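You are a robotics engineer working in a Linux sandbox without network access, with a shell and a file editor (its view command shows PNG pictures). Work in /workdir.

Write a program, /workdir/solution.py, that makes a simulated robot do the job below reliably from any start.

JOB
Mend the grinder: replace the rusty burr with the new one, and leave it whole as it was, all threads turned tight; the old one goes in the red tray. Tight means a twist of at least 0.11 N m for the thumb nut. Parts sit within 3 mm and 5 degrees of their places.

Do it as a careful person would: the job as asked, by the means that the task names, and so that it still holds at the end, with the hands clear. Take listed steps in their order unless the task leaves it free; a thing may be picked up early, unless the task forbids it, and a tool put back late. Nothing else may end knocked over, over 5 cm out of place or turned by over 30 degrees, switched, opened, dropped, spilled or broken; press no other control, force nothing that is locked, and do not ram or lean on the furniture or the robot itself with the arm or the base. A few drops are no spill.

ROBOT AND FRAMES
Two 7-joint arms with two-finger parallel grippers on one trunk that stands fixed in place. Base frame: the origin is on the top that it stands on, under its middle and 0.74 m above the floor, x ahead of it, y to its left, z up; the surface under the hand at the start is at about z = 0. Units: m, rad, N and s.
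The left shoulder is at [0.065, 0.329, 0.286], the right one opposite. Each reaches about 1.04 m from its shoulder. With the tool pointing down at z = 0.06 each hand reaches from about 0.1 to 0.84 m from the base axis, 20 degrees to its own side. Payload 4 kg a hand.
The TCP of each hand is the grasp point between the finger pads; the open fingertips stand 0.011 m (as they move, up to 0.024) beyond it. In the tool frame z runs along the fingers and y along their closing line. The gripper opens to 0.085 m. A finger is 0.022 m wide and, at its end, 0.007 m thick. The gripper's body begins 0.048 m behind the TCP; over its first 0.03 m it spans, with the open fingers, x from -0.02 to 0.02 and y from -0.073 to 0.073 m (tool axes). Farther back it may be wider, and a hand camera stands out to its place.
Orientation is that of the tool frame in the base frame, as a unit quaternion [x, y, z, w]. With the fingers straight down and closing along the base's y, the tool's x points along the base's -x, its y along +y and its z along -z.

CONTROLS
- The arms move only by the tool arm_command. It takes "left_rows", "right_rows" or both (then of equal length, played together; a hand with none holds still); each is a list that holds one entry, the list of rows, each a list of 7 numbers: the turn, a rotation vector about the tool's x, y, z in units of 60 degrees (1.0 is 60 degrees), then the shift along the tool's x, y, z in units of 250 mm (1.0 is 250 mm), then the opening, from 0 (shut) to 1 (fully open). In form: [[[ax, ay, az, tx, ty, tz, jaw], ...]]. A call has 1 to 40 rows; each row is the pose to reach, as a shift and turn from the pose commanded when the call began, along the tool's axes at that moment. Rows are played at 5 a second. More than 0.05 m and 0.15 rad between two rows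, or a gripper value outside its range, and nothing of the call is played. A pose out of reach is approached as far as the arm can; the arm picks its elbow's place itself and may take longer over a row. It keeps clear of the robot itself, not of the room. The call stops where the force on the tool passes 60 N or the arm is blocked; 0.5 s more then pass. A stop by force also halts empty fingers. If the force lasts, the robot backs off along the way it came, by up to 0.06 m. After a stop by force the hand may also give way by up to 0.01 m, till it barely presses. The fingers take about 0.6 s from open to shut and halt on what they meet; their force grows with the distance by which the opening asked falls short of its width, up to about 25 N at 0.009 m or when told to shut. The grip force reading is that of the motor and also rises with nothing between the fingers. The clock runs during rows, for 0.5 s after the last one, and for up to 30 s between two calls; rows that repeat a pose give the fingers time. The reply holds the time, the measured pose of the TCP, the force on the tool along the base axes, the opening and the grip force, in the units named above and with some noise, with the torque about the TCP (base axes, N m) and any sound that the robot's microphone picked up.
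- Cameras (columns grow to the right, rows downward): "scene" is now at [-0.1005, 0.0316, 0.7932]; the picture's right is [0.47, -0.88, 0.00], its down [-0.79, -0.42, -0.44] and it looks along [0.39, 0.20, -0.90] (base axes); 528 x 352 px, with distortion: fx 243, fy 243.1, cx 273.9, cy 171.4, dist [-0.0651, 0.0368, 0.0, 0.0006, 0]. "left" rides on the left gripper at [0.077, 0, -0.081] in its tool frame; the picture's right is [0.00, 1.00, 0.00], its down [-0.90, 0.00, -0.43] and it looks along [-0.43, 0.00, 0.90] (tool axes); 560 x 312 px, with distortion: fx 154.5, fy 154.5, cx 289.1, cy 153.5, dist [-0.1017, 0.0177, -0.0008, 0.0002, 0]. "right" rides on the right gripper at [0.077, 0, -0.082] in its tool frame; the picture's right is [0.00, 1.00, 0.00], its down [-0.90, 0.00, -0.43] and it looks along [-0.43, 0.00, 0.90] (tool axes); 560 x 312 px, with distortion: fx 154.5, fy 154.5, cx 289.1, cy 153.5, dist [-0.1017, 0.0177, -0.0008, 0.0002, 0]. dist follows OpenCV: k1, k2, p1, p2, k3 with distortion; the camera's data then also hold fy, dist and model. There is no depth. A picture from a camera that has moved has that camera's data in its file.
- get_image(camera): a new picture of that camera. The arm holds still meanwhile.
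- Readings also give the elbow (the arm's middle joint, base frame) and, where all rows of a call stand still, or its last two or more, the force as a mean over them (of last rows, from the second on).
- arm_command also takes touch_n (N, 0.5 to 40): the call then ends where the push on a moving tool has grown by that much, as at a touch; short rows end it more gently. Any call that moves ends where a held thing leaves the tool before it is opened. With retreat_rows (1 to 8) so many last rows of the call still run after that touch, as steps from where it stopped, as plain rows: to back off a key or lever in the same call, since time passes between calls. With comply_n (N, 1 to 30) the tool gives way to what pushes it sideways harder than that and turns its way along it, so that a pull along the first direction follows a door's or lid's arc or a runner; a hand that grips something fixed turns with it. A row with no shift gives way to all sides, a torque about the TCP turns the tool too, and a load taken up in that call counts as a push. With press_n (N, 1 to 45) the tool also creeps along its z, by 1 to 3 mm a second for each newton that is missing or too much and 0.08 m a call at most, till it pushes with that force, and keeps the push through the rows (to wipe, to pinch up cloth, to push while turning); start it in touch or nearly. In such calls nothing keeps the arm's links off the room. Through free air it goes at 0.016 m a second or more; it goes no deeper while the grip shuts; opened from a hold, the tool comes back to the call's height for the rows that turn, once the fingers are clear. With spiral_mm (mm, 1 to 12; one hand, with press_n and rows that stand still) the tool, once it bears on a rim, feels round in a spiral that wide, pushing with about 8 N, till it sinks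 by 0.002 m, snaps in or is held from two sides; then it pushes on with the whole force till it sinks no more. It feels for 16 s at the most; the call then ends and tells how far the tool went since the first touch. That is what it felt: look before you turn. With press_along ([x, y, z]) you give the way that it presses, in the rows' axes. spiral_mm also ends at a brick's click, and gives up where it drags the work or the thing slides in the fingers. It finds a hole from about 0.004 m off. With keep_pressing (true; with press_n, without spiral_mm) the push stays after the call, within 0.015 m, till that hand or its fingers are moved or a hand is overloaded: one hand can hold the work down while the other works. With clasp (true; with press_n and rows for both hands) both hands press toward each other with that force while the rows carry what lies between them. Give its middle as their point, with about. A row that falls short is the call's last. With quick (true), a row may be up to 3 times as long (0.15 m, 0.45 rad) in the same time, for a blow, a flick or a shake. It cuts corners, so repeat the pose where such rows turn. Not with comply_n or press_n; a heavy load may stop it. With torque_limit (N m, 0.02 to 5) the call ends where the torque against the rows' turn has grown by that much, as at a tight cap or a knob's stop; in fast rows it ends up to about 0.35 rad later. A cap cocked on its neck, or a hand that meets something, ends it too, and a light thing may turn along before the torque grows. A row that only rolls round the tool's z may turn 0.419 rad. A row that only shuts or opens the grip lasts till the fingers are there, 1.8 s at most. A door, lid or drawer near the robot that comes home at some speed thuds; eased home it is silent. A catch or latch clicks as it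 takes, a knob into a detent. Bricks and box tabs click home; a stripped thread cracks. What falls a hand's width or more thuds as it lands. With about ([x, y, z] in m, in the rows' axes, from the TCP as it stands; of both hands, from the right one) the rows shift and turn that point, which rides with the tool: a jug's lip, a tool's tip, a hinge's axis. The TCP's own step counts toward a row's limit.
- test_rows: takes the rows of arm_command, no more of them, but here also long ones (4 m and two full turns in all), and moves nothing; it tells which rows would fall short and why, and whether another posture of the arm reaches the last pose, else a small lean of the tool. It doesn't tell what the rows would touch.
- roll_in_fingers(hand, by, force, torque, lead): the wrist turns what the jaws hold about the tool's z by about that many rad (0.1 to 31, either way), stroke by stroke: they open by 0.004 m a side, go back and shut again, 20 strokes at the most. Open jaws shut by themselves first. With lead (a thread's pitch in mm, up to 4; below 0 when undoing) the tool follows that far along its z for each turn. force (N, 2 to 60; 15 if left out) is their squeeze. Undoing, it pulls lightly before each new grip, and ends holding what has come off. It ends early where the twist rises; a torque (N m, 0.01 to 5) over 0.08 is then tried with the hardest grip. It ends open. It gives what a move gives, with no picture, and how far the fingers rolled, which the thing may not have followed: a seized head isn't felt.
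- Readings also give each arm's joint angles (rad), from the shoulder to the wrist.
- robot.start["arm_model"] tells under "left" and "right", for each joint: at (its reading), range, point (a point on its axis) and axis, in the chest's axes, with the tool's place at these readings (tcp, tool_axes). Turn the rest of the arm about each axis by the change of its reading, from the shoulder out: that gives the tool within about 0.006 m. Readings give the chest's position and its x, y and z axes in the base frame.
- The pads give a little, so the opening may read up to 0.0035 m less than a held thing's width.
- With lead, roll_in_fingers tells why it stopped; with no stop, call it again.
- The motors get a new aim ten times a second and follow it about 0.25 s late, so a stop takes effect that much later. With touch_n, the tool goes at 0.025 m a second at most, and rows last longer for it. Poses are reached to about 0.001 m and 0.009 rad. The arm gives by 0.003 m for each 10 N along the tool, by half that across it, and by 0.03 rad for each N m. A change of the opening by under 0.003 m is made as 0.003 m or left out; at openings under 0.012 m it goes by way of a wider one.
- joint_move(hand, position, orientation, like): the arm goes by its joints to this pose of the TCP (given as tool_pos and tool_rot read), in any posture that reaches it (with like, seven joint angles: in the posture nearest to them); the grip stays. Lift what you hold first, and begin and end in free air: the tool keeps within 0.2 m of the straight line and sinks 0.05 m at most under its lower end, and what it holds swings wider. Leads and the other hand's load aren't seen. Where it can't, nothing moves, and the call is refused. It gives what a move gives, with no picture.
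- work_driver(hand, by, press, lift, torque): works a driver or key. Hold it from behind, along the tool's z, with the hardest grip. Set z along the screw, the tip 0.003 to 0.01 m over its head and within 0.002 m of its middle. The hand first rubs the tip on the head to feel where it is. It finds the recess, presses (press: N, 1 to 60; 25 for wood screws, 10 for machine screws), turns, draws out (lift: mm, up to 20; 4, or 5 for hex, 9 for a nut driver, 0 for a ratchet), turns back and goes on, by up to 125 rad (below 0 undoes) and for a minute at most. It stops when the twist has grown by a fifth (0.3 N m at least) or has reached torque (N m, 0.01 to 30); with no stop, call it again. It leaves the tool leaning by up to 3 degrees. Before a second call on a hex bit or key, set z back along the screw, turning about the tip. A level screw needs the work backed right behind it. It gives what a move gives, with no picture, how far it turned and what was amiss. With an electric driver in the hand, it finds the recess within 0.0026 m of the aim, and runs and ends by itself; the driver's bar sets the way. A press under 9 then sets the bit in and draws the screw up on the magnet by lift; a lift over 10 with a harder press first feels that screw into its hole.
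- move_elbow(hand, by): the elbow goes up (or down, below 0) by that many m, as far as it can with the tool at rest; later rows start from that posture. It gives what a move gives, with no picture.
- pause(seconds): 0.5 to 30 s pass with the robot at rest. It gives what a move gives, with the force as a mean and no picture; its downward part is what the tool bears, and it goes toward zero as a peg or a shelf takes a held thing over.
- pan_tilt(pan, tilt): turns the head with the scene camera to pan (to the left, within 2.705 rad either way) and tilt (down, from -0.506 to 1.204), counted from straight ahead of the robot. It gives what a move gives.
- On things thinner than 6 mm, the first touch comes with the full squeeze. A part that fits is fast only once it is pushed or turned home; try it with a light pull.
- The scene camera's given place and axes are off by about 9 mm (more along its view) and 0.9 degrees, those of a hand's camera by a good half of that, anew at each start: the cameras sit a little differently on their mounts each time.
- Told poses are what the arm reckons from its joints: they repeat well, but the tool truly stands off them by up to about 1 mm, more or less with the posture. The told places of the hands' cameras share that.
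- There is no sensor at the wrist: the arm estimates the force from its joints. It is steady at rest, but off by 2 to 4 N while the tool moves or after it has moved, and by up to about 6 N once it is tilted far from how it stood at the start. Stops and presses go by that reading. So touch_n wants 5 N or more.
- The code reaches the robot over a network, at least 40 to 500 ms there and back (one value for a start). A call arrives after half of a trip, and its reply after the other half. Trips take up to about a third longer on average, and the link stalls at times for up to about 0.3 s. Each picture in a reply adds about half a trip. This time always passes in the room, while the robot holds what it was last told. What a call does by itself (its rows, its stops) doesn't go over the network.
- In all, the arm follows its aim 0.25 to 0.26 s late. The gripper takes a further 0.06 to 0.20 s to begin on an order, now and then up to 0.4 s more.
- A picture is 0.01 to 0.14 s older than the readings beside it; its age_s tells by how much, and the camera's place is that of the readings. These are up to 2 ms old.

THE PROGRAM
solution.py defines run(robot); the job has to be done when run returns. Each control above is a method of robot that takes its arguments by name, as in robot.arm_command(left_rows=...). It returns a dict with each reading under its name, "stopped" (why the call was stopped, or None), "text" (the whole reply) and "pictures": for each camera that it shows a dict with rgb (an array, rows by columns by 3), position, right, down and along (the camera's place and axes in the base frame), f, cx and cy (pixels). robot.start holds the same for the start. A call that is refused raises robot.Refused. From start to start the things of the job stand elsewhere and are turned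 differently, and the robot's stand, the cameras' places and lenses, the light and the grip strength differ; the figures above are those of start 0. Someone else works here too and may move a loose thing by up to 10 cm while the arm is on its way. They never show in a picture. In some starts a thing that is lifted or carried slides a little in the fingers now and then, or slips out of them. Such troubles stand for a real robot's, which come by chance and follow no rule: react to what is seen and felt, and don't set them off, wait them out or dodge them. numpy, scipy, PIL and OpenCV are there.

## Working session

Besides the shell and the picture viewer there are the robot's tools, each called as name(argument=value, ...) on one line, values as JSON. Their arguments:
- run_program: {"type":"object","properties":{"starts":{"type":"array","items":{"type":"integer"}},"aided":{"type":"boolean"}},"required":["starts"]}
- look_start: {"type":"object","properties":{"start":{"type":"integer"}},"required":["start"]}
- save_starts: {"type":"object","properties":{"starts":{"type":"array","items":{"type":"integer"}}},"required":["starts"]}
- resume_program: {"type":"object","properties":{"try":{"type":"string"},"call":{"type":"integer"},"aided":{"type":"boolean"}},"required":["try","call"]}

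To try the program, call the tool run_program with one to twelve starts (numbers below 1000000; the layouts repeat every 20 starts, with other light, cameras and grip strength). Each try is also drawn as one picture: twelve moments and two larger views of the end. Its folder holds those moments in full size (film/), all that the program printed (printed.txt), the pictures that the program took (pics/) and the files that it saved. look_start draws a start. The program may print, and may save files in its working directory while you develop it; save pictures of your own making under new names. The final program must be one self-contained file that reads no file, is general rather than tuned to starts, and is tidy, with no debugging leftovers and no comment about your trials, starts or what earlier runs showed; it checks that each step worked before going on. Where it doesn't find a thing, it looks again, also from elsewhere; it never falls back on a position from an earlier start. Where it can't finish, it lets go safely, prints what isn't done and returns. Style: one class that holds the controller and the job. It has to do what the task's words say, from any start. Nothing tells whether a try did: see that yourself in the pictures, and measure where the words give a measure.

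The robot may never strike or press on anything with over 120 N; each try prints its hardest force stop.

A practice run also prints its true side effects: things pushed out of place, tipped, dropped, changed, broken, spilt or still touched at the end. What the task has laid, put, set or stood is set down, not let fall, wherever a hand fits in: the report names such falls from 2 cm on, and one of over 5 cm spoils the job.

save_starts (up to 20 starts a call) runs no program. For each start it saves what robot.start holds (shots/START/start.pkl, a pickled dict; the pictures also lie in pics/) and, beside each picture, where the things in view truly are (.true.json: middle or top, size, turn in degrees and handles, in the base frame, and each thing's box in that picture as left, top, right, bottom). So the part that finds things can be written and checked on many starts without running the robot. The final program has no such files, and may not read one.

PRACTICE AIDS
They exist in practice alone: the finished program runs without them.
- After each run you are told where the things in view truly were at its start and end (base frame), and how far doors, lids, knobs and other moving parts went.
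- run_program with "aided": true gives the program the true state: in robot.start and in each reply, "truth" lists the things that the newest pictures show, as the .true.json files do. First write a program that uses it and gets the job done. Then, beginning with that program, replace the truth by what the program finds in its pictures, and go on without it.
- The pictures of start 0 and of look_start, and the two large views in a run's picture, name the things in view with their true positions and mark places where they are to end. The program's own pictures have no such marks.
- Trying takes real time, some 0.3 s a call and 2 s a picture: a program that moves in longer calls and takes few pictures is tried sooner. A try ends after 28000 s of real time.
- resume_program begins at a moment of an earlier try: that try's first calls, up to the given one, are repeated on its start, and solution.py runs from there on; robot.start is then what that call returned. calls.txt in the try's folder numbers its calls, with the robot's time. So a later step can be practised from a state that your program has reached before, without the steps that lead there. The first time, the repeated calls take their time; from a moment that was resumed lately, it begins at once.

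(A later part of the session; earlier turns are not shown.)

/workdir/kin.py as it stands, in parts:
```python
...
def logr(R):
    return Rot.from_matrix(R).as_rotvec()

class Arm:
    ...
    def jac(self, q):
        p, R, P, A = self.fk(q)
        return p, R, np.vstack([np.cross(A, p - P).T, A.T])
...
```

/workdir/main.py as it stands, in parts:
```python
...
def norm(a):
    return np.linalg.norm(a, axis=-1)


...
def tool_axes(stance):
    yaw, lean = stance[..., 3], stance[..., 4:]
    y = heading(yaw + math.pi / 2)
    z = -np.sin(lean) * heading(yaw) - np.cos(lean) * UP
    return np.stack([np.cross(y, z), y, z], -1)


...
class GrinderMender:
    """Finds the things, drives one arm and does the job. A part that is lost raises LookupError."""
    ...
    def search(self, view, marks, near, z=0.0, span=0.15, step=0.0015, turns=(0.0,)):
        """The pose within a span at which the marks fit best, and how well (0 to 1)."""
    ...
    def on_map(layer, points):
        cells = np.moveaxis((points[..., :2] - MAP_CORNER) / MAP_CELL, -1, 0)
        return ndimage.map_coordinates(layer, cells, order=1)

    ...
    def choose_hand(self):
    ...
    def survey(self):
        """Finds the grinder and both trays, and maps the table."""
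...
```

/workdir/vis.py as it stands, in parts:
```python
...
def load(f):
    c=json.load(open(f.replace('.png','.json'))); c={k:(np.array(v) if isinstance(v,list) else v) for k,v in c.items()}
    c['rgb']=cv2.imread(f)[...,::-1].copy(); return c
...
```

```bash
cd /workdir; python - <<'EOF'
import pickle,numpy as np
s=pickle.load(open('/workdir/shots/16/start.pkl','rb'))
for h in ('left','right'): print(h, s['arm_model'][h]['range'], s['arm_model'][h]['at'])
EOF
echo ==16; grep -E "look|swing|stroke_r|free_spot" runs/020_start16/log.txt | cut -c1-200; awk '$1>158 && $1<175' runs/020_start16/log.txt | cut -c1-300
```

```text
left [[-3.05433, 3.05433], [-2.19911, 2.19911], [-3.05433, 3.05433], [0.03491, 2.53073], [-3.05433, 3.05433], [-2.04204, 2.04204], [-3.05433, 3.05433]] [0.34086, 0.10437, 0.68295, 1.50971, -0.06702, 1.55003, -2.80073]
right [[-3.05433, 3.05433], [-2.19911, 2.19911], [-3.05433, 3.05433], [0.03491, 2.53073], [-3.05433, 3.05433], [-2.04204, 2.04204], [-3.05433, 3.05433]] [0.87493, 0.41626, 0.04433, 1.37916, -0.01833, 1.3467, 2.31151]
==16
   4.4 > swing_to ([0.2235 0.3878 0.327  2.0651 0.    ]) 
  17.9   look left here [0.2241 0.388  0.3501 2.0651 0.    ] joints [-0.28 -0.34  0.04  1.98  0.01  1.5   1.39]
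  24.0   look left here [0.2773 0.2468 0.2149 4.7845 0.0028] joints [-0.8  -0.08 -1.07  2.22 -0.08  0.96 -1.86]
  29.2   look left here [0.2152 0.3761 0.2144 2.3884 0.    ] joints [-0.56 -0.25 -0.19  2.38 -0.06  1.    1.16]
  33.1   look left here [0.3265 0.3796 0.2149 0.7884 0.    ] joints [-0.34  0.04 -0.16  2.15  0.01  0.96  2.53]
  35.8   look left here [0.2749 0.3593 0.2254 1.4884 0.5236] joints [-0.63  0.14  0.07  2.17 -0.4   1.25  2.56]
  38.8   look left here [0.2157 0.3761 0.2846 2.3884 0.    ] joints [-0.73 -0.35 -0.28  2.19 -0.09  1.3   1.25]
  41.5   look left here [0.2271 0.3906 0.2175 2.0886 0.    ] joints [-0.65 -0.21 -0.23  2.34 -0.06  1.    1.51]
  41.5   < stroke_range [0.5891 5.5891]
  49.5   < stroke_range [0.5891 5.5891]
 144.8   < free_spot ([0.4    0.51   2.8186], 2.8186)
 151.8   look left here [0.3262 0.5351 0.1563 2.8284 0.0043] joints [-3.04 -0.48 -2.02  2.06 -0.56  0.94  1.64]
 162.8   look left here [0.204  0.2775 0.216  3.7944 0.    ] joints [-1.68 -0.96 -0.7   2.38 -0.56  1.59  0.58]
 169.9   < free_spot ([0.4122 0.6378 3.8539], 3.8539)
 174.1   look left here [0.3548 0.5881 0.1557 3.8502 0.    ] joints [-3.06 -0.81 -1.73  1.89 -0.86  1.24  0.92]
 177.8   < free_spot ([0.5616 0.6585 3.3436], 3.3436)
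 182.1 > swing_to ([0.4862 0.6431 0.156  3.3436 0.    ]) 
 185.2   < free_spot ([0.5616 0.6585 3.3436], 3.3436)
 189.1 > swing_to ([0.4862 0.6431 0.156  3.3436 0.    ]) 
 158.3     @ [ 0.3999  0.5097  0.0262  2.8143 -0.0016] ok F [-0.4  0.8  2.2] gap 0.0378 j3 -2.13   
 159.3     @ [ 0.3998  0.5103  0.1018  2.8143 -0.0016] ok F [ 0.8 -0.5 -0.3] gap 0.0378 j3 -1.97   
 159.3 done thumb nut lay_aside
 159.3 > shift (crank, lay_aside) 
 159.3 > grasp (crank) 
 159.3 > locate_mill (crank) 
 162.8     @ [0.204  0.2775 0.216  3.7944 0.    ] ok F [1.7 0.3 1.1] gap 0.0406 j3 -0.70   
 162.8   look left here [0.204  0.2775 0.216  3.7944 0.    ] joints [-1.68 -0.96 -0.7   2.38 -0.56  1.59  0.58]
 162.8   < search ([0.2656 0.3245 3.7944], 1.0081)
 162.8   < measure ([0.2653 0.3245 3.789 ], [0.0003], 0.9792)
 162.8   MILL [0.2653 0.3245 3.789 ] err mm [-0.7 -0.5] deg 0.1
 164.1     @ [0.2666 0.3247 0.2165 3.789  0.    ] ok F [-2.  -0.5  1.2] gap 0.0406 j3 -0.96   
 166.3     @ [0.2646 0.3249 0.1772 3.789  0.    ] ok F [-0.6  0.6  1.4] gap 0.0406 j3 -1.05   
 166.3   < lower 0.0002
 167.4     @ [0.2648 0.3245 0.162  3.789  0.    ] ok F [ 0.3 -0.1  1.9] gap 0.0406 j3 -1.10   
 167.4   < lower 0.0000
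 168.6     @ [0.2648 0.3245 0.162  3.789  0.    ] ok F [ 0.8 -0.7  1.9] gap 0.0230 j3 -1.10   
 168.6 > pull_off (crank) 
 169.9     @ [0.2647 0.3236 0.1889 3.789  0.    ] ok F [-0.1  1.3 -1.6] gap 0.0230 j3 -1.02   
 169.9 > lay_aside (crank) 
 169.9   < free_spot ([0.4122 0.6378 3.8539], 3.8539)
 173.2     @ [0.3544 0.5885 0.1555 3.8539 0.    ] ok F [ 1.  -0.2  1.2] gap 0.0230 j3 -1.73   
 174.1     @ [0.3548 0.5881 0.1557 3.8502 0.    ] NO F [1.  0.9 0.9] gap 0.0230 j3 -1.73 goal [0.3544 0.5885 0.1555 3.8539 0.    ]  left hand out of reach, approached as far as the arm can: row 1
 174.1   look left here [0.3548 0.5881 0.1557 3.8502 0.    ] joints [-3.06 -0.81 -1.73  1.89 -0.86  1.24  0.92]
 174.1   INHAND crank ahead 1.1 aside -0.0 foot -11.7 tilt 8 gap 0.0230 yawerr 0.4
 174.1 > set_down (crank, [0.4122 0.6378 3.8539], 0.0000, 3.8539) 
```

```bash
cd /workdir; echo ==6; awk '$1>266 && $1<300' runs/020_start6/log.txt | cut -c1-200 | head -40; echo ==11; awk '$1>506' runs/020_start11/log.txt | cut -c1-200 | head -40
```

```text
==6
 267.4     @ [0.4574 0.2207 0.2266 3.6675 0.5236] ok F [-0.9 -0.7  3.1] gap 0.0664 j3 0.87   
 272.8     @ [0.4567 0.2214 0.1145 3.6675 0.5236] ok F [-1.9  0.2 -0.1] gap 0.0664 j3 0.78   
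 272.8   < lower 0.0005
 274.3     @ [0.4568 0.2199 0.0988 3.6675 0.5236] ok F [-0.9  0.8  1.6] gap 0.0664 j3 0.77   
 274.3   < lower -0.0002
 276.3     @ [0.4566 0.2202 0.0987 3.6675 0.5236] ok F [-0.2  1.3  1.2] gap 0.0500 j3 0.76   
 276.3 > pull_off (ring burr) 
 277.9 > recover (ring burr) 
 279.4     @ [0.4571 0.2195 0.1355 3.6678 0.5162] ok F [-1.4  0.5  1. ] gap 0.0660 j3 0.80   
 280.9     @ [0.4565 0.2205 0.2275 3.6678 0.5162] ok F [-0.4  1.3  2.3] gap 0.0660 j3 0.88   
 280.9 > locate_mill (ring burr) 
 282.3     @ [0.4129 0.1936 0.227  3.6667 0.5236] ok F [-1.2 -0.3  1.6] gap 0.0660 j3 0.89   
 282.3   look left here [0.4129 0.1936 0.227  3.6667 0.5236] joints [ 1.53  0.2   0.89  2.15  0.51  0.72 -1.55]
 282.3   < search ([0.4591 0.2213 3.0743], 0.9718)
 282.3   < measure ([0.4605 0.2228 3.0755], [0.0003], 0.9792)
 282.3   MILL [0.4605 0.2228 3.0755] err mm [ 0.5 -1.2] deg 0.2
 282.3   < shows_on_mill True
 282.3 > grasp (ring burr) 
 282.3 > locate_mill (ring burr) 
 284.6     @ [0.4131 0.1968 0.2266 3.6667 0.5236] ok F [ 0.1 -0.1  0.7] gap 0.0660 j3 0.90   
 284.6   look left here [0.4131 0.1968 0.2266 3.6667 0.5236] joints [ 1.52  0.2   0.9   2.15  0.51  0.72 -1.55]
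 284.6   < search ([0.4605 0.2213 3.0755], 0.9819)
 284.6   < measure ([0.4603 0.2231 3.0736], [0.0005], 1.0000)
 284.6   MILL [0.4603 0.2231 3.0736] err mm [ 0.3 -0.9] deg 0.1
 286.8     @ [0.4569 0.2208 0.2271 3.6667 0.5236] ok F [-1.8  0.3  2.5] gap 0.0660 j3 0.87   
 292.2     @ [0.4568 0.2213 0.1141 3.6667 0.5236] ok F [-2.  -0.7  1.7] gap 0.0660 j3 0.79   
 292.2   < lower 0.0001
 293.6     @ [0.4575 0.221  0.0987 3.6667 0.5236] ok F [-2.  -1.3  2.1] gap 0.0660 j3 0.78   
 293.6   < lower -0.0003
 295.6     @ [0.4575 0.2209 0.099  3.6667 0.5236] ok F [-1.8 -0.7  2.7] gap 0.0504 j3 0.78   
 295.6 > pull_off (ring burr) 
 299.1     @ [0.4571 0.2211 0.2004 3.6667 0.5236] ok F [ 0.   1.4 -0.3] gap 0.0504 j3 0.87   
 299.1 > lay_aside (ring burr) 
 299.1   < free_spot ([0.36   0.07   3.6135], 3.6135)
==11
 506.3     @ [ 0.1673 -0.1154  0.2253  4.7685  0.    ] ok F [ 0.   2.  -0.1] gap 0.0394 j3 -0.36   
 506.3   look right here [ 0.1673 -0.1154  0.2253  4.7685  0.    ] joints [ 0.72 -0.05 -0.36  2.2  -0.02  0.99  0.56]
 506.3   < search ([ 0.1636 -0.0363  5.1793], 0.9799)
 506.3   < measure ([ 0.1628 -0.0373  5.1765], [-0.0002], 1.0000)
 506.3   MILL [ 0.1628 -0.0373  5.1765] err mm [ 0.8 -0.3] deg 0.6
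 506.3   < shows_on_mill True
 506.3 done cover build_in
 506.3 > shift (crank, build_in) 
 506.3 > grasp (crank) 
 506.3 > locate_part (crank) 
 510.0     @ [0.2733 0.011  0.1014 3.6755 0.    ] ok F [-0.4 -0.2  0.3] gap 0.0394 j3 -0.18   
 510.0   look right here [0.2733 0.011  0.1014 3.6755 0.    ] joints [ 0.87  0.52 -0.18  1.94  0.13  0.7  -0.61]
 510.0   < search ([0.3766 0.0716 3.6755], 0.9806)
 510.0   < measure ([0.3766 0.0707 3.6718], [ 0.0003 -0.0001  0.0004], 0.8000)
 510.0   PART crank [0.3766 0.0707 3.6718] err mm [-0.  -0.8] tilt 0 deg -0.6
 512.3     @ [0.3781 0.0699 0.1011 3.6718 0.    ] ok F [-1.6  0.   0.4] gap 0.0394 j3 -0.17   
 515.3     @ [0.3757 0.0715 0.041  3.6718 0.    ] ok F [-1.4 -0.7  1.5] gap 0.0394 j3 -0.15   
 515.3   < lower 0.0000
 516.5     @ [0.3764 0.07   0.0259 3.6718 0.    ] ok F [-0.7  1.   1.3] gap 0.0394 j3 -0.15   
 516.5   < lower -0.0001
 517.5     @ [0.3764 0.0698 0.026  3.6718 0.    ] ok F [-0.4  0.6  1.6] gap 0.0231 j3 -0.15   
 517.5 > build_in (crank) 
 517.5 > put_on (crank, 0.1360) 
 517.5 > locate_mill (crank) 
 519.8 > recover (crank) 
 521.0     @ [0.3247 0.0196 0.2161 4.1109 0.0054] ok F [-0.9  0.9  0.8] gap 0.0401 j3 -0.31   
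 521.8     @ [0.3247 0.0195 0.2161 4.1109 0.0054] ok F [-0.8  0.9  0.9] gap 0.0401 j3 -0.31   
 521.8 > grasp (crank) 
 521.8 > locate_part (crank) 
 524.1     @ [ 0.2572 -0.0795  0.1014  4.1109  0.    ] ok F [-1.1 -0.4 -0.3] gap 0.0401 j3 -0.28   
 524.1   look right here [ 0.2572 -0.0795  0.1014  4.1109  0.    ] joints [ 0.68  0.39 -0.28  2.2   0.2   0.57 -0.14]
 524.1   < search ([0.1959 0.0418 5.1581], 0.5718)
 526.8     @ [ 0.2568 -0.0791  0.1508  4.1109  0.    ] ok F [-0.5 -0.2  1.6] gap 0.0401 j3 -0.34   
 526.8   look right here [ 0.2568 -0.0791  0.1508  4.1109  0.    ] joints [ 0.62  0.28 -0.34  2.13  0.13  0.75 -0.08]
 526.8   < search ([ 0.1299 -0.1427  7.0431], 0.6354)
 526.8   < measure ([ 0.1299 -0.1454  7.0774], [-0.0001 -0.0003  0.0002], 0.1400)
 529.4     @ [ 0.2579 -0.0796  0.2002  4.1109  0.    ] ok F [-1.   1.4  2.1] gap 0.0401 j3 -0.36   
 529.4   look right here [ 0.2579 -0.0796  0.2002  4.1109  0.    ] joints [ 0.59  0.19 -0.36  2.05  0.08  0.92 -0.02]
 529.4   < search ([ 0.1044 -0.1592  7.0431], 0.6259)
 529.4   < measure ([ 0.1026 -0.1567  7.0667], [-0.0002 -0.0002  0.0002], 0.1667)
```

```bash
cd /workdir; echo ==14; awk '$1>586' runs/020_start14/log.txt | cut -c1-260 | grep -vE "row 1$" | head -90
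```

```text
==14
 586.8     @ [0.3092 0.3443 0.1251 4.9656 0.5217] ok F [ 2.5 -1.1 -0.9] gap 0.0339 j3 0.01   
 586.8 done rusty burr scrap
 586.8 > locate_tray (4, new burr) 
 592.5     @ [ 0.267  -0.141   0.2369  2.1666  0.5235] ok F [ 0.6 -0.2 -2.8] gap 0.0339 j3 1.71   
 593.4     @ [ 0.2633 -0.1626  0.2405  2.0394  0.5236] ok F [ 0.   2.4 -1.7] gap 0.0339 j3 1.73   
 596.4   look right here [ 0.2635 -0.1628  0.2403  2.046   0.5275] joints [ 1.81  0.24  0.79  2.04  0.3   1.23 -2.26]
 596.4   < search ([ 0.28  -0.222  0.   ], 1.0156)
 596.4 > shift (new burr, build_in) 
 596.4 > grasp (new burr) 
 596.4 > locate_part (new burr) 
 603.9     @ [ 0.2803 -0.2037  0.2161  3.2551  0.5224] NO F [ 2.4 -2.2 -1.4] gap 0.0339 j3 -2.18 goal [ 0.3015 -0.2572  0.215   4.8382  0.5241]  right hand out of reach, approached as far as the arm can: row 11 (row 11: joint 4 at its end (1 is at the shoulder
 607.0     @ [ 0.2813 -0.2032  0.2167  3.2814  0.5189] NO F [ 1.8 -1.  -1.4] gap 0.0339 j3 -2.20 goal [ 0.3067 -0.2701  0.125   5.219   0.5236]  right hand out of reach, approached as far as the arm can: row 2 (row 2: joint 4 at its end (1 is at the shoulder);
 608.6 > swing_to ([ 0.3067 -0.2701  0.125   5.219   0.5236]) 
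 610.1     @ [ 0.2808 -0.2036  0.3503  3.2814  0.5189] ok F [ 0.6 -1.6 -2. ] gap 0.0339 j3 -2.59   
 622.3     @ [ 0.3066 -0.2705  0.3496  5.219   0.5236] ok F [ 1.3 -1.5 -1.3] gap 0.0339 j3 -0.08   
 624.7     @ [ 0.3068 -0.2701  0.1252  5.219   0.5236] ok F [ 1.8 -1.8  0.4] gap 0.0339 j3 -0.03   
 624.7   look right here [ 0.3068 -0.2701  0.1252  5.219   0.5236] joints [-0.26  0.44 -0.03  2.2  -0.47  0.94  2.66]
 624.7   < search ([ 0.2755 -0.2205  0.    ], 0.9670)
 624.7   < measure ([ 0.2754 -0.2199 -0.    ], [-0.0002  0.0001], 1.0000)
 624.7   PART new burr [ 0.2754 -0.2199 -0.    ] err mm [-0.6 -0.9] tilt 0 deg -10.0
 626.5     @ [ 0.2782 -0.2243  0.1246  5.219   0.5236] ok F [ 1.6 -1.  -2.2] gap 0.0339 j3 -0.09   
 629.4     @ [ 0.2783 -0.2256  0.0696  5.219   0.5236] ok F [1.5 0.1 0.1] gap 0.0339 j3 -0.12   
 629.4   < lower 0.0006
 630.8     @ [ 0.2788 -0.2245  0.0541  5.219   0.5236] ok F [ 1.9 -1.1 -0.1] gap 0.0339 j3 -0.18   
 630.8   < lower 0.0001
 632.1     @ [ 0.2788 -0.2246  0.0543  5.219   0.5236] ok F [ 2.1 -1.4 -0.1] gap 0.0176 j3 -0.18   
 632.1 > build_in (new burr) 
 632.1 > put_on (new burr, 0.0620) 
 632.1 > locate_mill (new burr) 
 633.4 > recover (new burr) 
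 634.7     @ [ 0.2783 -0.2248  0.1742  5.2143  0.5189] ok F [ 0.6 -1.3 -1.2] gap 0.0339 j3 -0.14   
 635.8     @ [ 0.2776 -0.2256  0.2405  5.2143  0.5189] ok F [-0.5 -0.3 -1.6] gap 0.0339 j3 -0.13   
 635.8 > grasp (new burr) 
 635.8 > locate_part (new burr) 
 640.0     @ [ 0.279  -0.2276  0.2395  5.2108  0.4871] NO F [-0.8  1.2 -1.3] gap 0.0339 j3 -1.55 goal [ 0.2583 -0.1832  0.215   2.5243  0.5228] stopped in row 2 (right hand): the arm was blocked (upper arm on something outside); the commanded pose is now the m
 642.7     @ [ 0.2788 -0.2272  0.2396  5.2124  0.4944] NO F [ 0.8  0.1 -0.6] gap 0.0339 j3 -0.75 goal [ 0.279  -0.2276  0.2395  5.2108  0.4871]  right hand out of reach, approached as far as the arm can: row 1 | the right upper arm leant on something, up to 10
 646.2     @ [ 0.2717 -0.2086  0.2166  4.0769  0.4997] NO F [-0.1 -2.7  0. ] gap 0.0339 j3 -0.77 goal [ 0.2585 -0.1835  0.215   2.524   0.5189]  right hand out of reach, approached as far as the arm can: row 11 (row 11: joint 4 at its end (1 is at the shoulder
 647.7     @ [ 0.2716 -0.2088  0.2168  4.0773  0.5006] NO F [ 0.4 -0.8 -0.1] gap 0.0339 j3 -0.72 goal [ 0.2717 -0.2086  0.2166  4.0769  0.4997]  right hand out of reach, approached as far as the arm can: row 1 | hardest press of base, trunk or arm so far: 55 N
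 647.7 > swing_to ([ 0.2546 -0.1752  0.125   2.0119  0.5236]) 
 649.2     @ [ 0.2713 -0.2091  0.3502  4.0773  0.5006] ok F [ 2.9 -1.3 -0.1] gap 0.0339 j3 -0.45   
 661.7     @ [ 0.2542 -0.175   0.3497  2.0119  0.5236] ok F [-0.7 -0.4 -0.4] gap 0.0339 j3 -0.05   
 664.0     @ [ 0.2549 -0.1757  0.1245  2.0119  0.5236] ok F [0.6 0.6 0.1] gap 0.0339 j3 0.01   
 664.0   look right here [ 0.2549 -0.1757  0.1245  2.0119  0.5236] joints [ 1.16  0.42  0.01  2.22  0.49  0.92 -2.66]
 664.0   < search ([ 0.2841 -0.2219  5.2143], 0.9767)
 664.0   < measure ([ 0.2846 -0.2223  5.2143], [0.0001 0.0001], 1.0000)
 664.0   PART new burr [ 0.2846 -0.2223  5.2143] err mm [ 0.6 -0.3] tilt 0 deg -66.2
 666.0     @ [ 0.2821 -0.2165  0.1259  2.0119  0.5236] ok F [0.1 0.5 0.1] gap 0.0339 j3 0.06   
 669.1     @ [ 0.2821 -0.2173  0.0649  2.0119  0.5236] ok F [1.2 0.4 0. ] gap 0.0339 j3 0.12   
 669.1   < lower -0.0001
 670.5     @ [ 0.2821 -0.2168  0.0497  2.0119  0.5236] ok F [2.  0.8 0.1] gap 0.0339 j3 0.14   
 670.5   < lower -0.0003
 671.7     @ [ 0.282  -0.217   0.0497  2.0119  0.5236] ok F [1.8 0.8 0.2] gap 0.0176 j3 0.14   
 671.7 > build_in (new burr) 
 671.7 > put_on (new burr, 0.0620) 
 671.7 > locate_mill (new burr) 
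 677.2 > recover (new burr) 
 678.5     @ [ 0.2169 -0.0138  0.2398  4.2819  0.5209] ok F [2.8 1.9 0.4] gap 0.0339 j3 0.67   
 679.4     @ [ 0.2169 -0.0138  0.2397  4.2819  0.5209] ok F [2.9 1.8 0.3] gap 0.0339 j3 0.67   
 679.4 > grasp (new burr) 
 679.4 > locate_part (new burr) 
 683.7     @ [ 0.2675 -0.0366  0.1248  5.8656  0.5236] ok F [ 0.9 -0.9 -2. ] gap 0.0339 j3 1.69   
 685.8     @ [ 0.2677 -0.0361  0.1254  5.8654  0.5176] NO F [ 1.8 -0.4 -1.4] gap 0.0339 j3 2.15 goal [ 0.2675 -0.0366  0.1248  5.8656  0.5236]  right hand out of reach, approached as far as the arm can: row 1 | hardest press of base, trunk or arm so far: 55 N 
 685.8   look right here [ 0.2677 -0.0361  0.1254  5.8654  0.5176] joints [ 3.05 -0.79  2.15  1.94  0.19  0.91  1.8 ]
 685.8   < search ([0.2244 0.0162 4.2819], 0.8619)
 685.8   < measure ([0.2244 0.017  4.2819], [-0.0005  0.0001], 0.9750)
 689.0     @ [ 0.2626 -0.0225  0.1249  5.4824  0.5236] ok F [ 1.5 -2.  -1.1] gap 0.0339 j3 2.20   
 690.3     @ [ 0.2628 -0.0227  0.1249  5.4834  0.5223] NO F [ 1.6 -1.  -1.8] gap 0.0339 j3 2.28 goal [ 0.2626 -0.0225  0.1249  5.4824  0.5236]  right hand out of reach, approached as far as the arm can: row 1 | hardest press of base, trunk or arm so far: 55 N 
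 690.3   look right here [ 0.2628 -0.0227  0.1249  5.4834  0.5223] joints [ 3.05 -0.65  2.28  2.1  -0.07  0.64  1.73]
 690.3   < search ([0.2244 0.017  4.2819], 0.8913)
 690.3   < measure ([0.2243 0.0173 4.2819], [-0.0005  0.0002], 0.9875)
 690.3   PART new burr [0.2243 0.0173 4.2819] err mm [-0.7 -0.7] tilt 0 deg 106.3
 692.2     @ [0.2288 0.0133 0.1255 5.4824 0.5236] ok F [ 3.2 -1.5 -1.3] gap 0.0339 j3 2.06   
 695.3     @ [0.2284 0.0131 0.0644 5.4824 0.5236] ok F [ 1.5 -1.   0. ] gap 0.0339 j3 2.00   
 695.3   < lower -0.0006
 696.6     @ [0.2278 0.0132 0.0509 5.4824 0.5236] ok F [ 2.4 -0.7 -2. ] gap 0.0339 j3 1.99   
 696.6   < lower 0.0009
 697.7     @ [0.2282 0.013  0.0498 5.4824 0.5236] ok F [ 2.5 -1.2 -1.8] gap 0.0179 j3 1.99   
 697.7 > build_in (new burr) 
 697.7 > put_on (new burr, 0.0620) 
 697.7 > locate_mill (new burr) 
 700.0     @ [0.2005 0.0635 0.2408 5.5652 0.5258] NO F [ 1.7 -0.8 -3. ] gap 0.0179 j3 1.59 goal [0.134  0.111  0.24   5.6582 0.5236]  right hand out of reach, approached as far as the arm can: row 8 (row 8: joint 1 at its end (1 is at the shoulder); short by 0
 701.2     @ [0.2007 0.0632 0.2411 5.5652 0.5258] NO F [ 1.9 -0.3 -2.4] gap 0.0179 j3 1.64 goal [0.2005 0.0635 0.2408 5.5652 0.5258]  right hand out of reach, approached as far as the arm can: row 1 | hardest press of base, trunk or arm so far: 55 N | stops so
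 702.2     @ [0.2007 0.0632 0.241  5.5634 0.5256] NO F [ 2.1 -0.4 -2.4] gap 0.0179 j3 1.64 goal [0.134  0.111  0.24   5.6582 0.5236]  right hand out of reach, approached as far as the arm can: row 2 (row 2: joint 1 at its end (1 is at the shoulder); short by 0
 703.2     @ [0.2007 0.0632 0.241  5.5634 0.5256] NO F [ 2.2 -0.6 -2.2] gap 0.0179 j3 1.64 goal [0.2007 0.0632 0.241  5.5634 0.5256]  right hand out of reach, approached as far as the arm can: row 1 | hardest press of base, trunk or arm so far: 55 N | stops so
 703.2 > swing_to ([0.134  0.111  0.24   5.6582 0.5236]) 
 704.5     @ [0.2001 0.0632 0.3501 5.5634 0.5256] ok F [ 1.  -1.3 -2.1] gap 0.0179 j3 1.48   
 704.5     @ [0.2001 0.0632 0.3501 5.5632 0.5238] NO F [ 1.  -1.3 -2.1] gap 0.0179 j3 1.48 goal [0.134  0.111  0.35   5.6582 0.5236]  right joints allow a turn about the tool's z of: [4.363, -2.269] | hardest press of base, trunk or arm so far: 55 N | stops so
 706.1     @ [0.1919 0.0754 0.3275 5.5816 0.5254] NO F [-0.2 -0.6 -2.5] gap 0.0179 j3 1.63 goal [0.134  0.111  0.24   5.6582 0.5236]  right hand out of reach, approached as far as the arm can: row 3 (row 3: joint 1 at its end (1 is at the shoulder); short by 0
 707.1     @ [0.192  0.0754 0.3272 5.5811 0.526 ] NO F [-0.4 -0.7 -2.4] gap 0.0179 j3 1.63 goal [0.1919 0.0754 0.3275 5.5816 0.5254]  right hand out of reach, approached as far as the arm can: row 1 | hardest press of base, trunk or arm so far: 55 N | stops so
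 707.1 > withdraw () 
```

```bash
cd /workdir; cat kin.py; awk '$1>41 && $1<152' runs/020_start16/log.txt | grep "@" | cut -c1-130 | awk 'NR<14 || NR%4==0' | head -40; grep -h "hardest press" runs/02*/log.txt runs/019*/log.txt | wc -l; grep -l "hardest press" runs/02*/log.txt runs/019*/log.txt; grep -h "leant" runs/020*/log.txt | cut -c1-500 | head
```

```text
def rotv(v):
    return cv2.Rodrigues(np.asarray(v, float))[0]

def logr(R):
    return Rot.from_matrix(R).as_rotvec()

class Arm:
    def __init__(self, start, hand):
        m = start['arm_model'][hand]
        C, o = np.array(start['chest axes']).T, np.array(start['chest position'])
        self.at = np.array(m['at']); self.range = np.array(m['range'])
        self.point = np.array(m['point']) @ C.T + o
        self.axis = np.array(m['axis']) @ C.T
        self.axis /= np.linalg.norm(self.axis, axis=1)[:, None]
        self.tcp = C @ np.array(m['tcp']) + o
        self.R = Rot.from_matrix(C @ np.array(m['tool_axes']).T).as_matrix()
        self.side = np.sign(self.axis[0, 2])
    def fk(self, q):
        R, t = np.eye(3), np.zeros(3)
        P, A = np.empty((7, 3)), np.empty((7, 3))
        for i in range(7):
            P[i], A[i] = R @ self.point[i] + t, R @ self.axis[i]
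            R = R @ rotv(self.axis[i] * (q[i] - self.at[i]))
            t = P[i] - R @ self.point[i]
        return R @ self.tcp + t, R @ self.R, P, A
    def jac(self, q):
        p, R, P, A = self.fk(q)
        return p, R, np.vstack([np.cross(A, p - P).T, A.T])
    def ik(self, p, R, q=None):
        if q is None:
            w = p - 0.3095*R[:,2] - self.point[1]
            d = min(np.linalg.norm(w), 0.734)
            el = math.acos(np.clip((d*d-0.4208**2-0.3143**2)/(2*0.4208*0.3143),-1,1))
            sh = math.atan2(math.hypot(w[0],w[1]), w[2]) - math.atan2(0.3143*math.sin(el), 0.4208+0.3143*math.cos(el))
            q = np.array([self.side*math.atan2(w[1],w[0]), sh, 0, el, 0, 1.0, 0])
            _,_,P,A = self.fk(q)
            z = R[:,2]
            q[5] = math.acos(np.clip(A[4]@z*np.sign(A[4]@(P[5]-P[3])),-1,1))
            n = np.cross(P[5]-P[3], z); 
            q[4] = math.atan2(np.cross(A[5],n)@A[4], A[5]@n)
            _,Q,P,A = self.fk(q)
            q[6] = math.atan2(np.cross(Q[:,0],R[:,0])@A[6], Q[:,0]@R[:,0])
        q = np.array(q,float); free=[0,1,3,4,5,6]
        for _ in range(20):
            pp,Q,J = self.jac(q)
            e = np.r_[p-pp, logr(R@Q.T)]
            if np.abs(e).max()<1e-4: return (q+np.pi)%(2*np.pi)-np.pi
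            J=J[:,free]
            q[free] += np.clip(np.linalg.solve(J.T@J+1e-5*np.eye(6), J.T@e),-0.4,0.4)
        return None
  41.5     @ [0.2271 0.3906 0.2175 2.0886 0.    ] ok F [0.4 0.  1.6] gap 0.0378 j3 -0.23   
  45.0     @ [0.2656 0.3253 0.217  0.5891 0.    ] ok F [0.8 1.9 0.3] gap 0.0378 j3 -0.26   
  45.8     @ [0.2663 0.3241 0.217  0.5891 0.    ] ok F [0.8 2.9 1.2] gap 0.0378 j3 -0.26   
  47.4     @ [0.2652 0.3242 0.1898 0.5891 0.    ] ok F [0.6 0.6 1.9] gap 0.0378 j3 -0.27   
  48.5     @ [0.2661 0.325  0.175  0.5891 0.    ] ok F [-0.5  0.4  1.4] gap 0.0378 j3 -0.27   
  49.5     @ [0.2663 0.3248 0.1751 0.5891 0.    ] ok F [0.3 0.3 1.7] gap 0.0269 j3 -0.27   
  54.0     @ [0.2662 0.3247 0.1752 5.5891 0.    ] ok F [ 0.1 -0.2 -2.8] gap 0.0269 j3 -0.98   
  54.8     @ [0.2662 0.3247 0.1753 5.5891 0.    ] ok F [ 1.5  0.7 -9.2] gap 0.0269 j3 -0.98   
  55.5     @ [0.2662 0.3247 0.1753 5.5891 0.    ] ok F [ 0.3 -0.3 -3.7] gap 0.0269 j3 -0.98   
  56.5     @ [0.2662 0.3246 0.1763 5.5891 0.    ] ok F [0.4 0.  0.2] gap 0.0381 j3 -0.98   
  61.0     @ [0.2658 0.3245 0.1756 0.5891 0.    ] ok F [0.3 1.7 1.1] gap 0.0381 j3 -0.40   
  62.0     @ [0.2659 0.3245 0.1757 0.5891 0.    ] ok F [0.4 1.9 1.7] gap 0.0262 j3 -0.40   
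  66.5     @ [0.2658 0.3248 0.176  5.5891 0.    ] ok F [ 0.5  0.2 -1. ] gap 0.0259 j3 -0.99   
  69.0     @ [0.2658 0.3248 0.1772 5.5891 0.    ] ok F [ 0.7 -0.6 -1. ] gap 0.0384 j3 -0.98   
  79.8     @ [0.2663 0.3246 0.1774 5.5891 0.    ] ok F [ 1.2 -0.1 -5.7] gap 0.0269 j3 -0.98   
  87.0     @ [0.2661 0.3247 0.1771 0.5891 0.    ] ok F [0.8 0.7 0.8] gap 0.0262 j3 -0.31   
  93.9     @ [0.266  0.3249 0.1784 5.5891 0.    ] ok F [0.6 0.4 0. ] gap 0.0384 j3 -0.97   
 105.1     @ [0.2661 0.3245 0.1789 5.5891 0.    ] ok F [ 1.4  1.8 -9.9] gap 0.0269 j3 -0.97   
 112.7     @ [0.2659 0.3246 0.1789 0.5891 0.    ] ok F [ 0.8 -0.4  1.1] gap 0.0269 j3 -0.33   
 119.7     @ [0.2666 0.325  0.1805 5.5891 0.    ] ok F [-0.3  1.2 -0.9] gap 0.0384 j3 -0.97   
 130.4     @ [0.2663 0.3246 0.1804 5.5891 0.    ] ok F [ 1.6  1.9 -8.6] gap 0.0269 j3 -0.94   
 137.8     @ [0.2664 0.3248 0.1807 0.5891 0.    ] ok F [0.9 0.5 0.6] gap 0.0269 j3 -0.40   
 144.8     @ [0.2658 0.3248 0.2017 5.5891 0.    ] ok F [ 0.5  0.1 -1.2] gap 0.0269 j3 -0.91   
31
runs/020_start14/log.txt
runs/020_start17/log.txt
 640.0     @ [ 0.279  -0.2276  0.2395  5.2108  0.4871] NO F [-0.8  1.2 -1.3] gap 0.0339 j3 -1.55 goal [ 0.2583 -0.1832  0.215   2.5243  0.5228] stopped in row 2 (right hand): the arm was blocked (upper arm on something outside); the commanded pose is now the measured one right joints allow a turn about the tool's z of: [5.411, -2.967] | the right upper arm leant on something, up to 58 N | hardest press of base, trunk or arm so far: 55 N | stops so far: 1 | stopped in row 2 (right hand): the arm 
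 642.7     @ [ 0.2788 -0.2272  0.2396  5.2124  0.4944] NO F [ 0.8  0.1 -0.6] gap 0.0339 j3 -0.75 goal [ 0.279  -0.2276  0.2395  5.2108  0.4871]  right hand out of reach, approached as far as the arm can: row 1 | the right upper arm leant on something, up to 10 N | hardest press of base, trunk or arm so far: 55 N | stops so far: 1
 419.9     @ [0.4833 0.0175 0.2297 1.8732 0.5262] NO F [-1.7  2.  -1.5] gap 0.0504 j3 -0.97 goal [0.471  0.0603 0.227  1.6703 0.5236] stopped in row 17 (left hand): the arm was blocked (upper arm on something outside); the commanded pose is now the measured one left joints allow a turn about the tool's z of: [3.316, -4.538] | the left upper arm leant on something, up to 93 N | hardest press of base, trunk or arm so far: 75 N | stops so far: 1 | stopped in row 17 (left hand): the arm was blocked 
 422.8     @ [0.4843 0.0198 0.2277 1.8744 0.525 ] NO F [0.1 2.4 0.5] gap 0.0504 j3 -0.51 goal [0.4833 0.0175 0.2297 1.8732 0.5262]  left hand out of reach, approached as far as the arm can: row 1 | the left upper arm leant on something, up to 64 N | hardest press of base, trunk or arm so far: 75 N | stops so far: 1
```

```bash
cd /workdir; cat > t4.py <<'EOF'
import pickle,sys,re,numpy as np,math,cv2
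from scipy.spatial.transform import Rotation as Rot
exec(open('kin.py').read())
from main import tool_axes
np.set_printoptions(precision=2,suppress=True,linewidth=200)
def follow(arm,q,a,b,W=np.ones(7)):
    n=int(max(np.linalg.norm(b[:3]-a[:3])/0.02,abs(b[3]-a[3])/0.1,1))+1
    for s in np.linspace(a,b,n+1)[1:]:
        for _ in range(2):
            p,R,J=arm.jac(q); e=np.r_[s[:3]-p,logr(tool_axes(s)@R.T)]
            Jw=J*W
            q=q+W*(Jw.T@np.linalg.solve(Jw@Jw.T+1e-6*np.eye(6),e))
    return q
for run,hand in [('020_start16','left'),('020_start17','left'),('019_start2','right'),('019_start1','left')]:
    st=pickle.load(open('shots/%s/start.pkl'%run.split('start')[1],'rb')); arm=Arm(st,hand)
    q=None;k=0
    print(run)
    for l in open(f'runs/{run}/log.txt'):
        m=re.search(r'look \w+ here \[(.*?)\] joints \[(.*?)\]',l)
        if m:
            here=np.fromstring(m[1],sep=' '); qq=np.fromstring(m[2],sep=' ')
            if q is not None and k<14: print(l[:7],'pred',q,'real',qq); 
            k+=1
            q=qq; continue
        m=re.search(r'@ \[(.*?)\].* j3 (\S+)',l)
        if m and q is not None:
            b=np.fromstring(m[1],sep=' '); q=follow(arm,q,here,b); 
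            if abs(b[3]-here[3])>2 and float(l[:7])<75: print(l[:7],'   j3',q,m[2])
            here=b
EOF
python t4.py
```

```text
020_start16
  23.2     j3 [-1.03 -0.13 -1.23  2.22 -0.15  0.97 -1.76] -1.07
  24.0  pred [-1.03 -0.13 -1.24  2.22 -0.15  0.97 -1.76] real [-0.8  -0.08 -1.07  2.22 -0.08  0.96 -1.86]
  29.2     j3 [-0.43 -0.25 -0.1   2.39 -0.03  1.    1.1 ] -0.19
  29.2  pred [-0.43 -0.25 -0.1   2.39 -0.03  1.    1.1 ] real [-0.56 -0.25 -0.19  2.38 -0.06  1.    1.16]
  33.1  pred [-0.35  0.04 -0.17  2.15  0.01  0.95  2.53] real [-0.34  0.04 -0.16  2.15  0.01  0.96  2.53]
  35.8  pred [-0.63  0.14  0.06  2.16 -0.4   1.25  2.55] real [-0.63  0.14  0.07  2.17 -0.4   1.25  2.56]
  38.8  pred [-0.72 -0.35 -0.27  2.19 -0.09  1.29  1.25] real [-0.73 -0.35 -0.28  2.19 -0.09  1.3   1.25]
  41.5  pred [-0.67 -0.21 -0.25  2.34 -0.06  1.    1.51] real [-0.65 -0.21 -0.23  2.34 -0.06  1.    1.51]
  54.0     j3 [-0.46 -0.03 -0.46  2.38 -0.02  0.79 -2.43] -0.98
  61.0     j3 [-0.28 -0.04 -0.29  2.39 -0.01  0.79  2.55] -0.40
  66.5     j3 [-0.46 -0.03 -0.46  2.38 -0.02  0.79 -2.43] -0.99
  73.5     j3 [-0.27 -0.04 -0.28  2.38 -0.01  0.79  2.56] -0.33
 151.8  pred [-0.94  0.3  -0.35  2.08  0.14  0.78  0.82] real [-3.04 -0.48 -2.02  2.06 -0.56  0.94  1.64]
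 162.8  pred [-1.43 -0.78 -0.78  2.38 -0.52  1.4   0.26] real [-1.68 -0.96 -0.7   2.38 -0.56  1.59  0.58]
 174.1  pred [-3.05 -0.83 -1.69  1.89 -0.88  1.27  0.94] real [-3.06 -0.81 -1.73  1.89 -0.86  1.24  0.92]
020_start17
  19.9  pred [ 0.97  0.67  0.35  1.23 -0.22  1.28 -1.86] real [ 0.97  0.67  0.34  1.22 -0.22  1.29 -1.87]
  25.8     j3 [ 0.49  0.44 -0.17  1.61  0.08  1.1   0.29] -0.15
  25.8  pred [ 0.49  0.44 -0.17  1.61  0.08  1.1   0.29] real [ 0.5   0.44 -0.16  1.61  0.07  1.1   0.3 ]
  31.2  pred [ 0.29  0.79 -0.59  1.09  0.42  1.37  2.15] real [ 0.29  0.8  -0.6   1.09  0.42  1.38  2.15]
  36.0  pred [-0.08  0.46 -0.58  1.77 -0.31  0.73  1.27] real [-0.08  0.47 -0.58  1.77 -0.31  0.73  1.27]
  39.6  pred [ 0.44  0.38 -0.24  1.47  0.09  1.3   0.28] real [ 0.49  0.38 -0.17  1.47  0.07  1.3   0.3 ]
  43.4  pred [ 0.58  0.43 -0.11  1.61  0.05  1.1  -0.04] real [ 0.58  0.43 -0.11  1.61  0.06  1.1  -0.04]
  49.6     j3 [ 0.29  0.7  -0.69  1.31  0.44  1.29  2.18] -0.70
  61.8     j3 [ 0.99  0.67  0.58  1.41 -0.38  1.17 -2.19] 1.34
  70.9     j3 [ 0.29  0.74 -0.67  1.38  0.47  1.19  2.16] -1.25
 188.2  pred [ 0.96  0.5  -0.13  1.72  0.08  0.92 -0.06] real [ 1.44  0.53  0.57  1.74 -0.34  0.97  0.33]
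 201.6  pred [ 1.17  0.49  0.75  1.64 -0.36  1.15  0.22] real [ 1.16  0.49  0.74  1.64 -0.36  1.15  0.21]
 215.0  pred [ 1.47  0.82  0.76  1.29 -0.57  1.24 -0.55] real [ 1.46  0.82  0.74  1.28 -0.55  1.24 -0.56]
 227.3  pred [ 1.12  0.47  0.7   1.61 -0.32  1.17  0.32] real [ 1.11  0.47  0.69  1.61 -0.32  1.17  0.32]
 242.2  pred [ 1.28  0.21  0.53  2.18 -0.15  0.79  0.7 ] real [ 1.28  0.21  0.54  2.18 -0.15  0.79  0.7 ]
 255.3  pred [ 1.14  0.45  0.73  1.57 -0.31  1.24  0.31] real [ 1.11  0.44  0.69  1.57 -0.29  1.24  0.29]
 272.8  pred [ 1.45  0.61  0.5   1.45 -0.31  1.16  0.26] real [ 1.45  0.61  0.5   1.46 -0.31  1.15  0.26]
019_start2
  18.9     j3 [ 0.72  0.33 -0.16  1.78  0.06  1.04  2.21] -0.13
  18.9  pred [ 0.72  0.33 -0.16  1.78  0.06  1.04  2.21] real [ 0.74  0.33 -0.13  1.77  0.05  1.04  2.22]
  23.9     j3 [ 1.13  0.06  0.1   2.13 -0.01  0.96 -0.11] 0.04
  23.9  pred [ 1.13  0.06  0.1   2.13 -0.01  0.96 -0.11] real [ 1.07  0.06  0.04  2.13  0.    0.96 -0.13]
  28.7  pred [ 1.37  0.32  0.26  1.79 -0.1   1.04 -2.16] real [ 1.41  0.33  0.32  1.79 -0.11  1.04 -2.15]
  35.5     j3 [ 0.92  0.04  0.33  2.25 -0.64  0.72  1.5 ] 0.33
  36.8  pred [ 0.78  0.16  0.38  2.15 -0.71  1.    2.05] real [ 0.64  0.16  0.22  2.14 -0.7   0.98  2.02]
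  40.7  pred [ 0.9  -0.02 -0.12  1.96 -0.    1.21 -0.11] real [ 0.7  -0.02 -0.32  1.96 -0.    1.2  -0.11]
  43.4  pred [ 0.7   0.06 -0.32  2.12  0.02  0.97 -0.02] real [ 0.69  0.06 -0.33  2.12  0.02  0.96 -0.02]
  49.0     j3 [ 0.96  0.22 -0.06  1.92  0.01  1.   -2.51] -0.07
  59.2     j3 [ 0.15  0.62 -1.27  1.97  0.68  1.07  1.78] -1.68
  66.9     j3 [ 0.97  0.28 -0.05  2.    0.02  0.86 -2.51] 1.59
  72.8     j3 [ 0.16  0.61 -1.26  1.97  0.67  1.07  1.79] -1.48
 166.3  pred [ 1.14  0.75 -0.01  1.24  0.01  1.15 -1.74] real [ 0.95  0.78 -0.39  1.23  0.29  1.18 -1.93]
 180.3  pred [-0.11  0.19 -1.2   2.11  0.21  0.98 -0.02] real [-0.07  0.17 -1.13  2.11  0.18  0.97  0.02]
 191.6  pred [ 0.8   0.73 -0.84  1.59  0.59  1.1  -0.49] real [ 0.8   0.73 -0.84  1.58  0.59  1.11 -0.49]
 204.0  pred [-0.02  0.12 -1.1   2.09  0.13  1.   -0.14] real [ 0.04  0.11 -1.03  2.09  0.11  1.   -0.12]
 217.7  pred [-0.44  0.38 -0.57  1.98  0.27  0.85 -0.26] real [-0.42  0.38 -0.54  1.98  0.25  0.86 -0.24]
 231.3  pred [-0.05  0.05 -1.07  2.03  0.04  1.09 -0.03] real [-0.    0.04 -1.02  2.03  0.04  1.09 -0.02]
 252.1  pred [ 0.19  0.87 -1.13  1.39  0.78  1.36  1.16] real [ 0.67  0.6  -0.12  1.41  0.07  1.13  1.7 ]
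019_start1
  17.6  pred [ 0.75  0.76  0.41  1.06 -0.28  1.37 -1.84] real [ 0.75  0.76  0.4   1.06 -0.28  1.37 -1.85]
  22.3     j3 [ 0.32  0.51 -0.11  1.48  0.06  1.15  0.31] -0.13
  22.3  pred [ 0.32  0.51 -0.11  1.48  0.06  1.15  0.31] real [ 0.31  0.51 -0.13  1.48  0.07  1.15  0.3 ]
  26.6  pred [ 0.14  0.88 -0.55  0.89  0.42  1.46  2.18] real [ 0.14  0.88 -0.55  0.89  0.42  1.46  2.18]
  30.6  pred [-0.17  0.45 -0.49  1.77 -0.29  0.62  1.02] real [-0.17  0.45 -0.48  1.77 -0.29  0.61  1.02]
  32.8  pred [ 0.3   0.46 -0.15  1.34  0.07  1.35  0.3 ] real [ 0.31  0.46 -0.12  1.34  0.05  1.34  0.31]
  35.6  pred [ 0.4   0.47 -0.06  1.54  0.03  1.13 -0.02] real [ 0.4   0.47 -0.07  1.54  0.03  1.13 -0.02]
  40.9     j3 [ 0.12  0.73 -0.65  1.22  0.43  1.32  2.21] -0.66
  50.9     j3 [ 0.77  0.72  0.6   1.33 -0.41  1.21 -2.19] 1.29
  58.3     j3 [ 0.12  0.77 -0.63  1.3   0.45  1.22  2.19] -1.26
  64.5     j3 [ 0.77  0.73  0.6   1.33 -0.41  1.22 -2.19] 1.23
  71.8     j3 [ 0.12  0.77 -0.63  1.29  0.45  1.22  2.19] -1.27
 154.6  pred [ 0.75  0.38 -0.08  1.92  0.04  0.84 -0.02] real [ 1.31  0.43  0.68  1.94 -0.35  0.88  0.37]
 167.7  pred [ 1.11  0.67  0.98  1.47 -0.56  1.3  -0.45] real [ 0.87  0.56  0.51  1.46 -0.28  1.2  -0.68]
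 178.1  pred [ 0.76  0.33  0.61  2.08 -0.26  0.81 -0.58] real [ 0.75  0.33  0.59  2.07 -0.25  0.82 -0.59]
 187.6  pred [ 0.64  0.47  0.29  1.54 -0.14  1.16  0.14] real [ 0.64  0.46  0.29  1.54 -0.13  1.16  0.13]
 199.4  pred [ 0.2   0.65  0.27  1.41 -0.18  1.1   0.61] real [ 0.21  0.65  0.28  1.41 -0.18  1.1   0.61]
 210.6  pred [ 0.64  0.44  0.3   1.48 -0.14  1.23  0.13] real [ 0.63  0.45  0.28  1.48 -0.12  1.24  0.12]
 225.6  pred [ 0.99  0.51  0.26  1.57 -0.15  1.07 -0.32] real [ 0.98  0.52  0.25  1.56 -0.14  1.08 -0.33]
```

```bash
cd /workdir; cat t2.py; cat > t5.py <<'EOF'
import pickle,numpy as np
from main import *
np.set_printoptions(precision=2,suppress=True,linewidth=200)
for s in range(20):
    m=GrinderMender(Record(start=pickle.load(open(f'shots/{s}/start.pkl','rb'))))
    m.survey(); e=m.choose_hand()
    print(s,m.mill[:2],{h:(round(float(e[h]),1),m.on_map(m.to_wall,a.shoulder+np.array([[0,0,0],[.15,0,0],[.3,0,0]]))) for h,a in m.arms.items()})
EOF
python t5.py
```

```text
import pickle,sys,time,numpy as np,cv2
from main import *
import main, kin; kin.np=np; kin.cv2=cv2; kin.math=math; kin.Rot=Rotation
from col import truth
np.set_printoptions(precision=3,suppress=True,linewidth=200)
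ims=[]
for s in range(20):
    st=pickle.load(open(f'shots/{s}/start.pkl','rb')); T=truth(s)
    m=GrinderMender(Record(start=st)); t=time.time()
    m.survey(); t1=time.time()-t
    sc={k:[round(float(m.search(v,mk,(0.4,0,0),span=0.75,step=0.004)[1]),2) for v in m.views] for k,mk in (('g',MILL_MARKS),('r',TRAY_MARKS[RED]),('b',TRAY_MARKS[BLUE]))}
    m.mill[2]=math.radians(T['coffee grinder']['yaw'])
    e=m.choose_hand()
    print(s,'%.1fs'%t1,m.mill[:2]-T['coffee grinder']['centre'][:2],m.trays[BLUE][:2]-T['new burr']['centre'][:2],m.trays[RED][:2],sc,{k:round(float(v),1) for k,v in e.items()})
    im=np.zeros(MAP_SHAPE+(3,),np.uint8)+60; im[m.free>0]=(0,120,0); im[m.to_leaflet==0]=(255,255,255); im[m.to_wall==0]=(200,120,120)
    im=cv2.resize(im,None,fx=2.5,fy=2.5,interpolation=cv2.INTER_NEAREST)
    px=lambda p:(int((p[1]-MAP_CORNER[1])*250),int((p[0]-MAP_CORNER[0])*250))
    out=[]
    for part in m.parts[:5]:
        y,c=m.best_yaw(part,m.mill,part.seat); m.held=part
        sp,yaw=m.free_spot(part); c2=m.effort(part,sp,0.0,np.array([yaw]),m.posts())[0]; part.pose=sp; part.z=0; m.held=None
        out.append('%s %.1f/%.1f sp %.1f/%.1f'%(part.name[:3],y-m.easy_yaw(m.mill),c,yaw-m.easy_yaw(sp),c2))
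    print('    ',m.hand,*out,'red %.1f blue %.1f'%(m.best_yaw(m.rusty,m.trays[RED],0)[1],m.best_yaw(m.new,m.trays[BLUE],0)[1]),'stroke',m.stroke_range()-m.easy_yaw(m.mill),'cal',np.array([x[3] for x in m.calibration_stances()])-m.easy_yaw(m.mill),sep=' | ')
    for x,y,r,h in m.posts(): cv2.circle(im,px((x,y)),int(r*250),(0,255,255) if h<0.1 else (0,0,255),1)
    cv2.circle(im,px(m.arms[m.hand].shoulder),8,(255,0,255),-1)
    im=im[::-1,::-1].copy(); cv2.putText(im,str(s),(5,25),0,0.8,(0,0,0),2); ims.append(im)
    A=kin.Arm(st,m.hand)
    for part in (m.nut,m.ring):
        g=m.gripping(part,m.mill,part.seat,m.easy_yaw(m.mill)+1.0); q=A.ik(g[:3],tool_axes(g)); 
        if q is not None and np.abs(q-m.posture(g)[0]).max()>0.15: print('  IK',q,m.posture(g)[0])
    q=np.random.uniform(-1,1,7); assert np.abs(A.fk(q)[0]-m.forward(m.arms[m.hand],q)[0]).max()<0.002
cv2.imwrite('pics/m1.png',np.vstack([np.hstack(ims[i:i+4]) for i in range(0,20,4)]))
0 [0.25 0.26] {'left': (21.0, array([0.25, 0.34, 0.29])), 'right': (8.1, array([0.26, 0.21, 0.21]))}
1 [0.56 0.1 ] {'left': (3.2, array([0.11, 0.09, 0.08])), 'right': (17.0, array([0.13, 0.13, 0.13]))}
2 [ 0.25 -0.02] {'left': (2.7, array([0.24, 0.21, 0.21])), 'right': (2.1, array([0.15, 0.29, 0.37]))}
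3 [0.46 0.02] {'left': (1.1, array([0.11, 0.12, 0.11])), 'right': (0.6, array([0.09, 0.23, 0.21]))}
4 [ 0.18 -0.08] {'left': (8.6, array([0.19, 0.14, 0.14])), 'right': (5.5, array([0.15, 0.27, 0.41]))}
5 [0.2  0.01] {'left': (4.0, array([0.23, 0.19, 0.19])), 'right': (5.5, array([0.19, 0.34, 0.38]))}
6 [0.46 0.22] {'left': (4.9, array([0.18, 0.12, 0.09])), 'right': (24.1, array([0.17, 0.11, 0.11]))}
7 [0.56 0.11] {'left': (5.7, array([0.14, 0.09, 0.08])), 'right': (10.8, array([0.12, 0.12, 0.12]))}
8 [ 0.36 -0.09] {'left': (1.5, array([0.23, 0.2 , 0.2 ])), 'right': (4.8, array([0.36, 0.36, 0.36]))}
9 [0.51 0.11] {'left': (2.7, array([0.14, 0.1 , 0.09])), 'right': (0.8, array([0.14, 0.15, 0.15]))}
10 [ 0.35 -0.08] {'left': (2.2, array([0.3 , 0.22, 0.21])), 'right': (2.4, array([0.36, 0.37, 0.37]))}
11 [ 0.17 -0.05] {'left': (8.2, array([0.19, 0.15, 0.14])), 'right': (6.2, array([0.17, 0.29, 0.42]))}
12 [ 0.37 -0.05] {'left': (4.8, array([0.11, 0.1 , 0.1 ])), 'right': (3.0, array([0.19, 0.31, 0.44]))}
13 [ 0.26 -0.02] {'left': (3.2, array([0.24, 0.24, 0.25])), 'right': (3.7, array([0.15, 0.3 , 0.32]))}
14 [0.1  0.15] {'left': (18.9, array([0.24, 0.29, 0.3 ])), 'right': (18.2, array([0.11, 0.26, 0.28]))}
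15 [0.18 0.  ] {'left': (7.6, array([0.11, 0.1 , 0.1 ])), 'right': (5.1, array([0.26, 0.4 , 0.32]))}
16 [0.26 0.32] {'left': (21.1, array([0.22, 0.37, 0.4 ])), 'right': (137.8, array([0.16, 0.11, 0.12]))}
17 [0.48 0.01] {'left': (1.0, array([0.12, 0.11, 0.11])), 'right': (3.7, array([0.1 , 0.08, 0.15]))}
18 [ 0.34 -0.06] {'left': (6.2, array([0.19, 0.18, 0.18])), 'right': (3.5, array([0.16, 0.3 , 0.37]))}
19 [0.44 0.16] {'left': (3.0, array([0.14, 0.12, 0.11])), 'right': (0.4, array([0.12, 0.12, 0.1 ]))}
```

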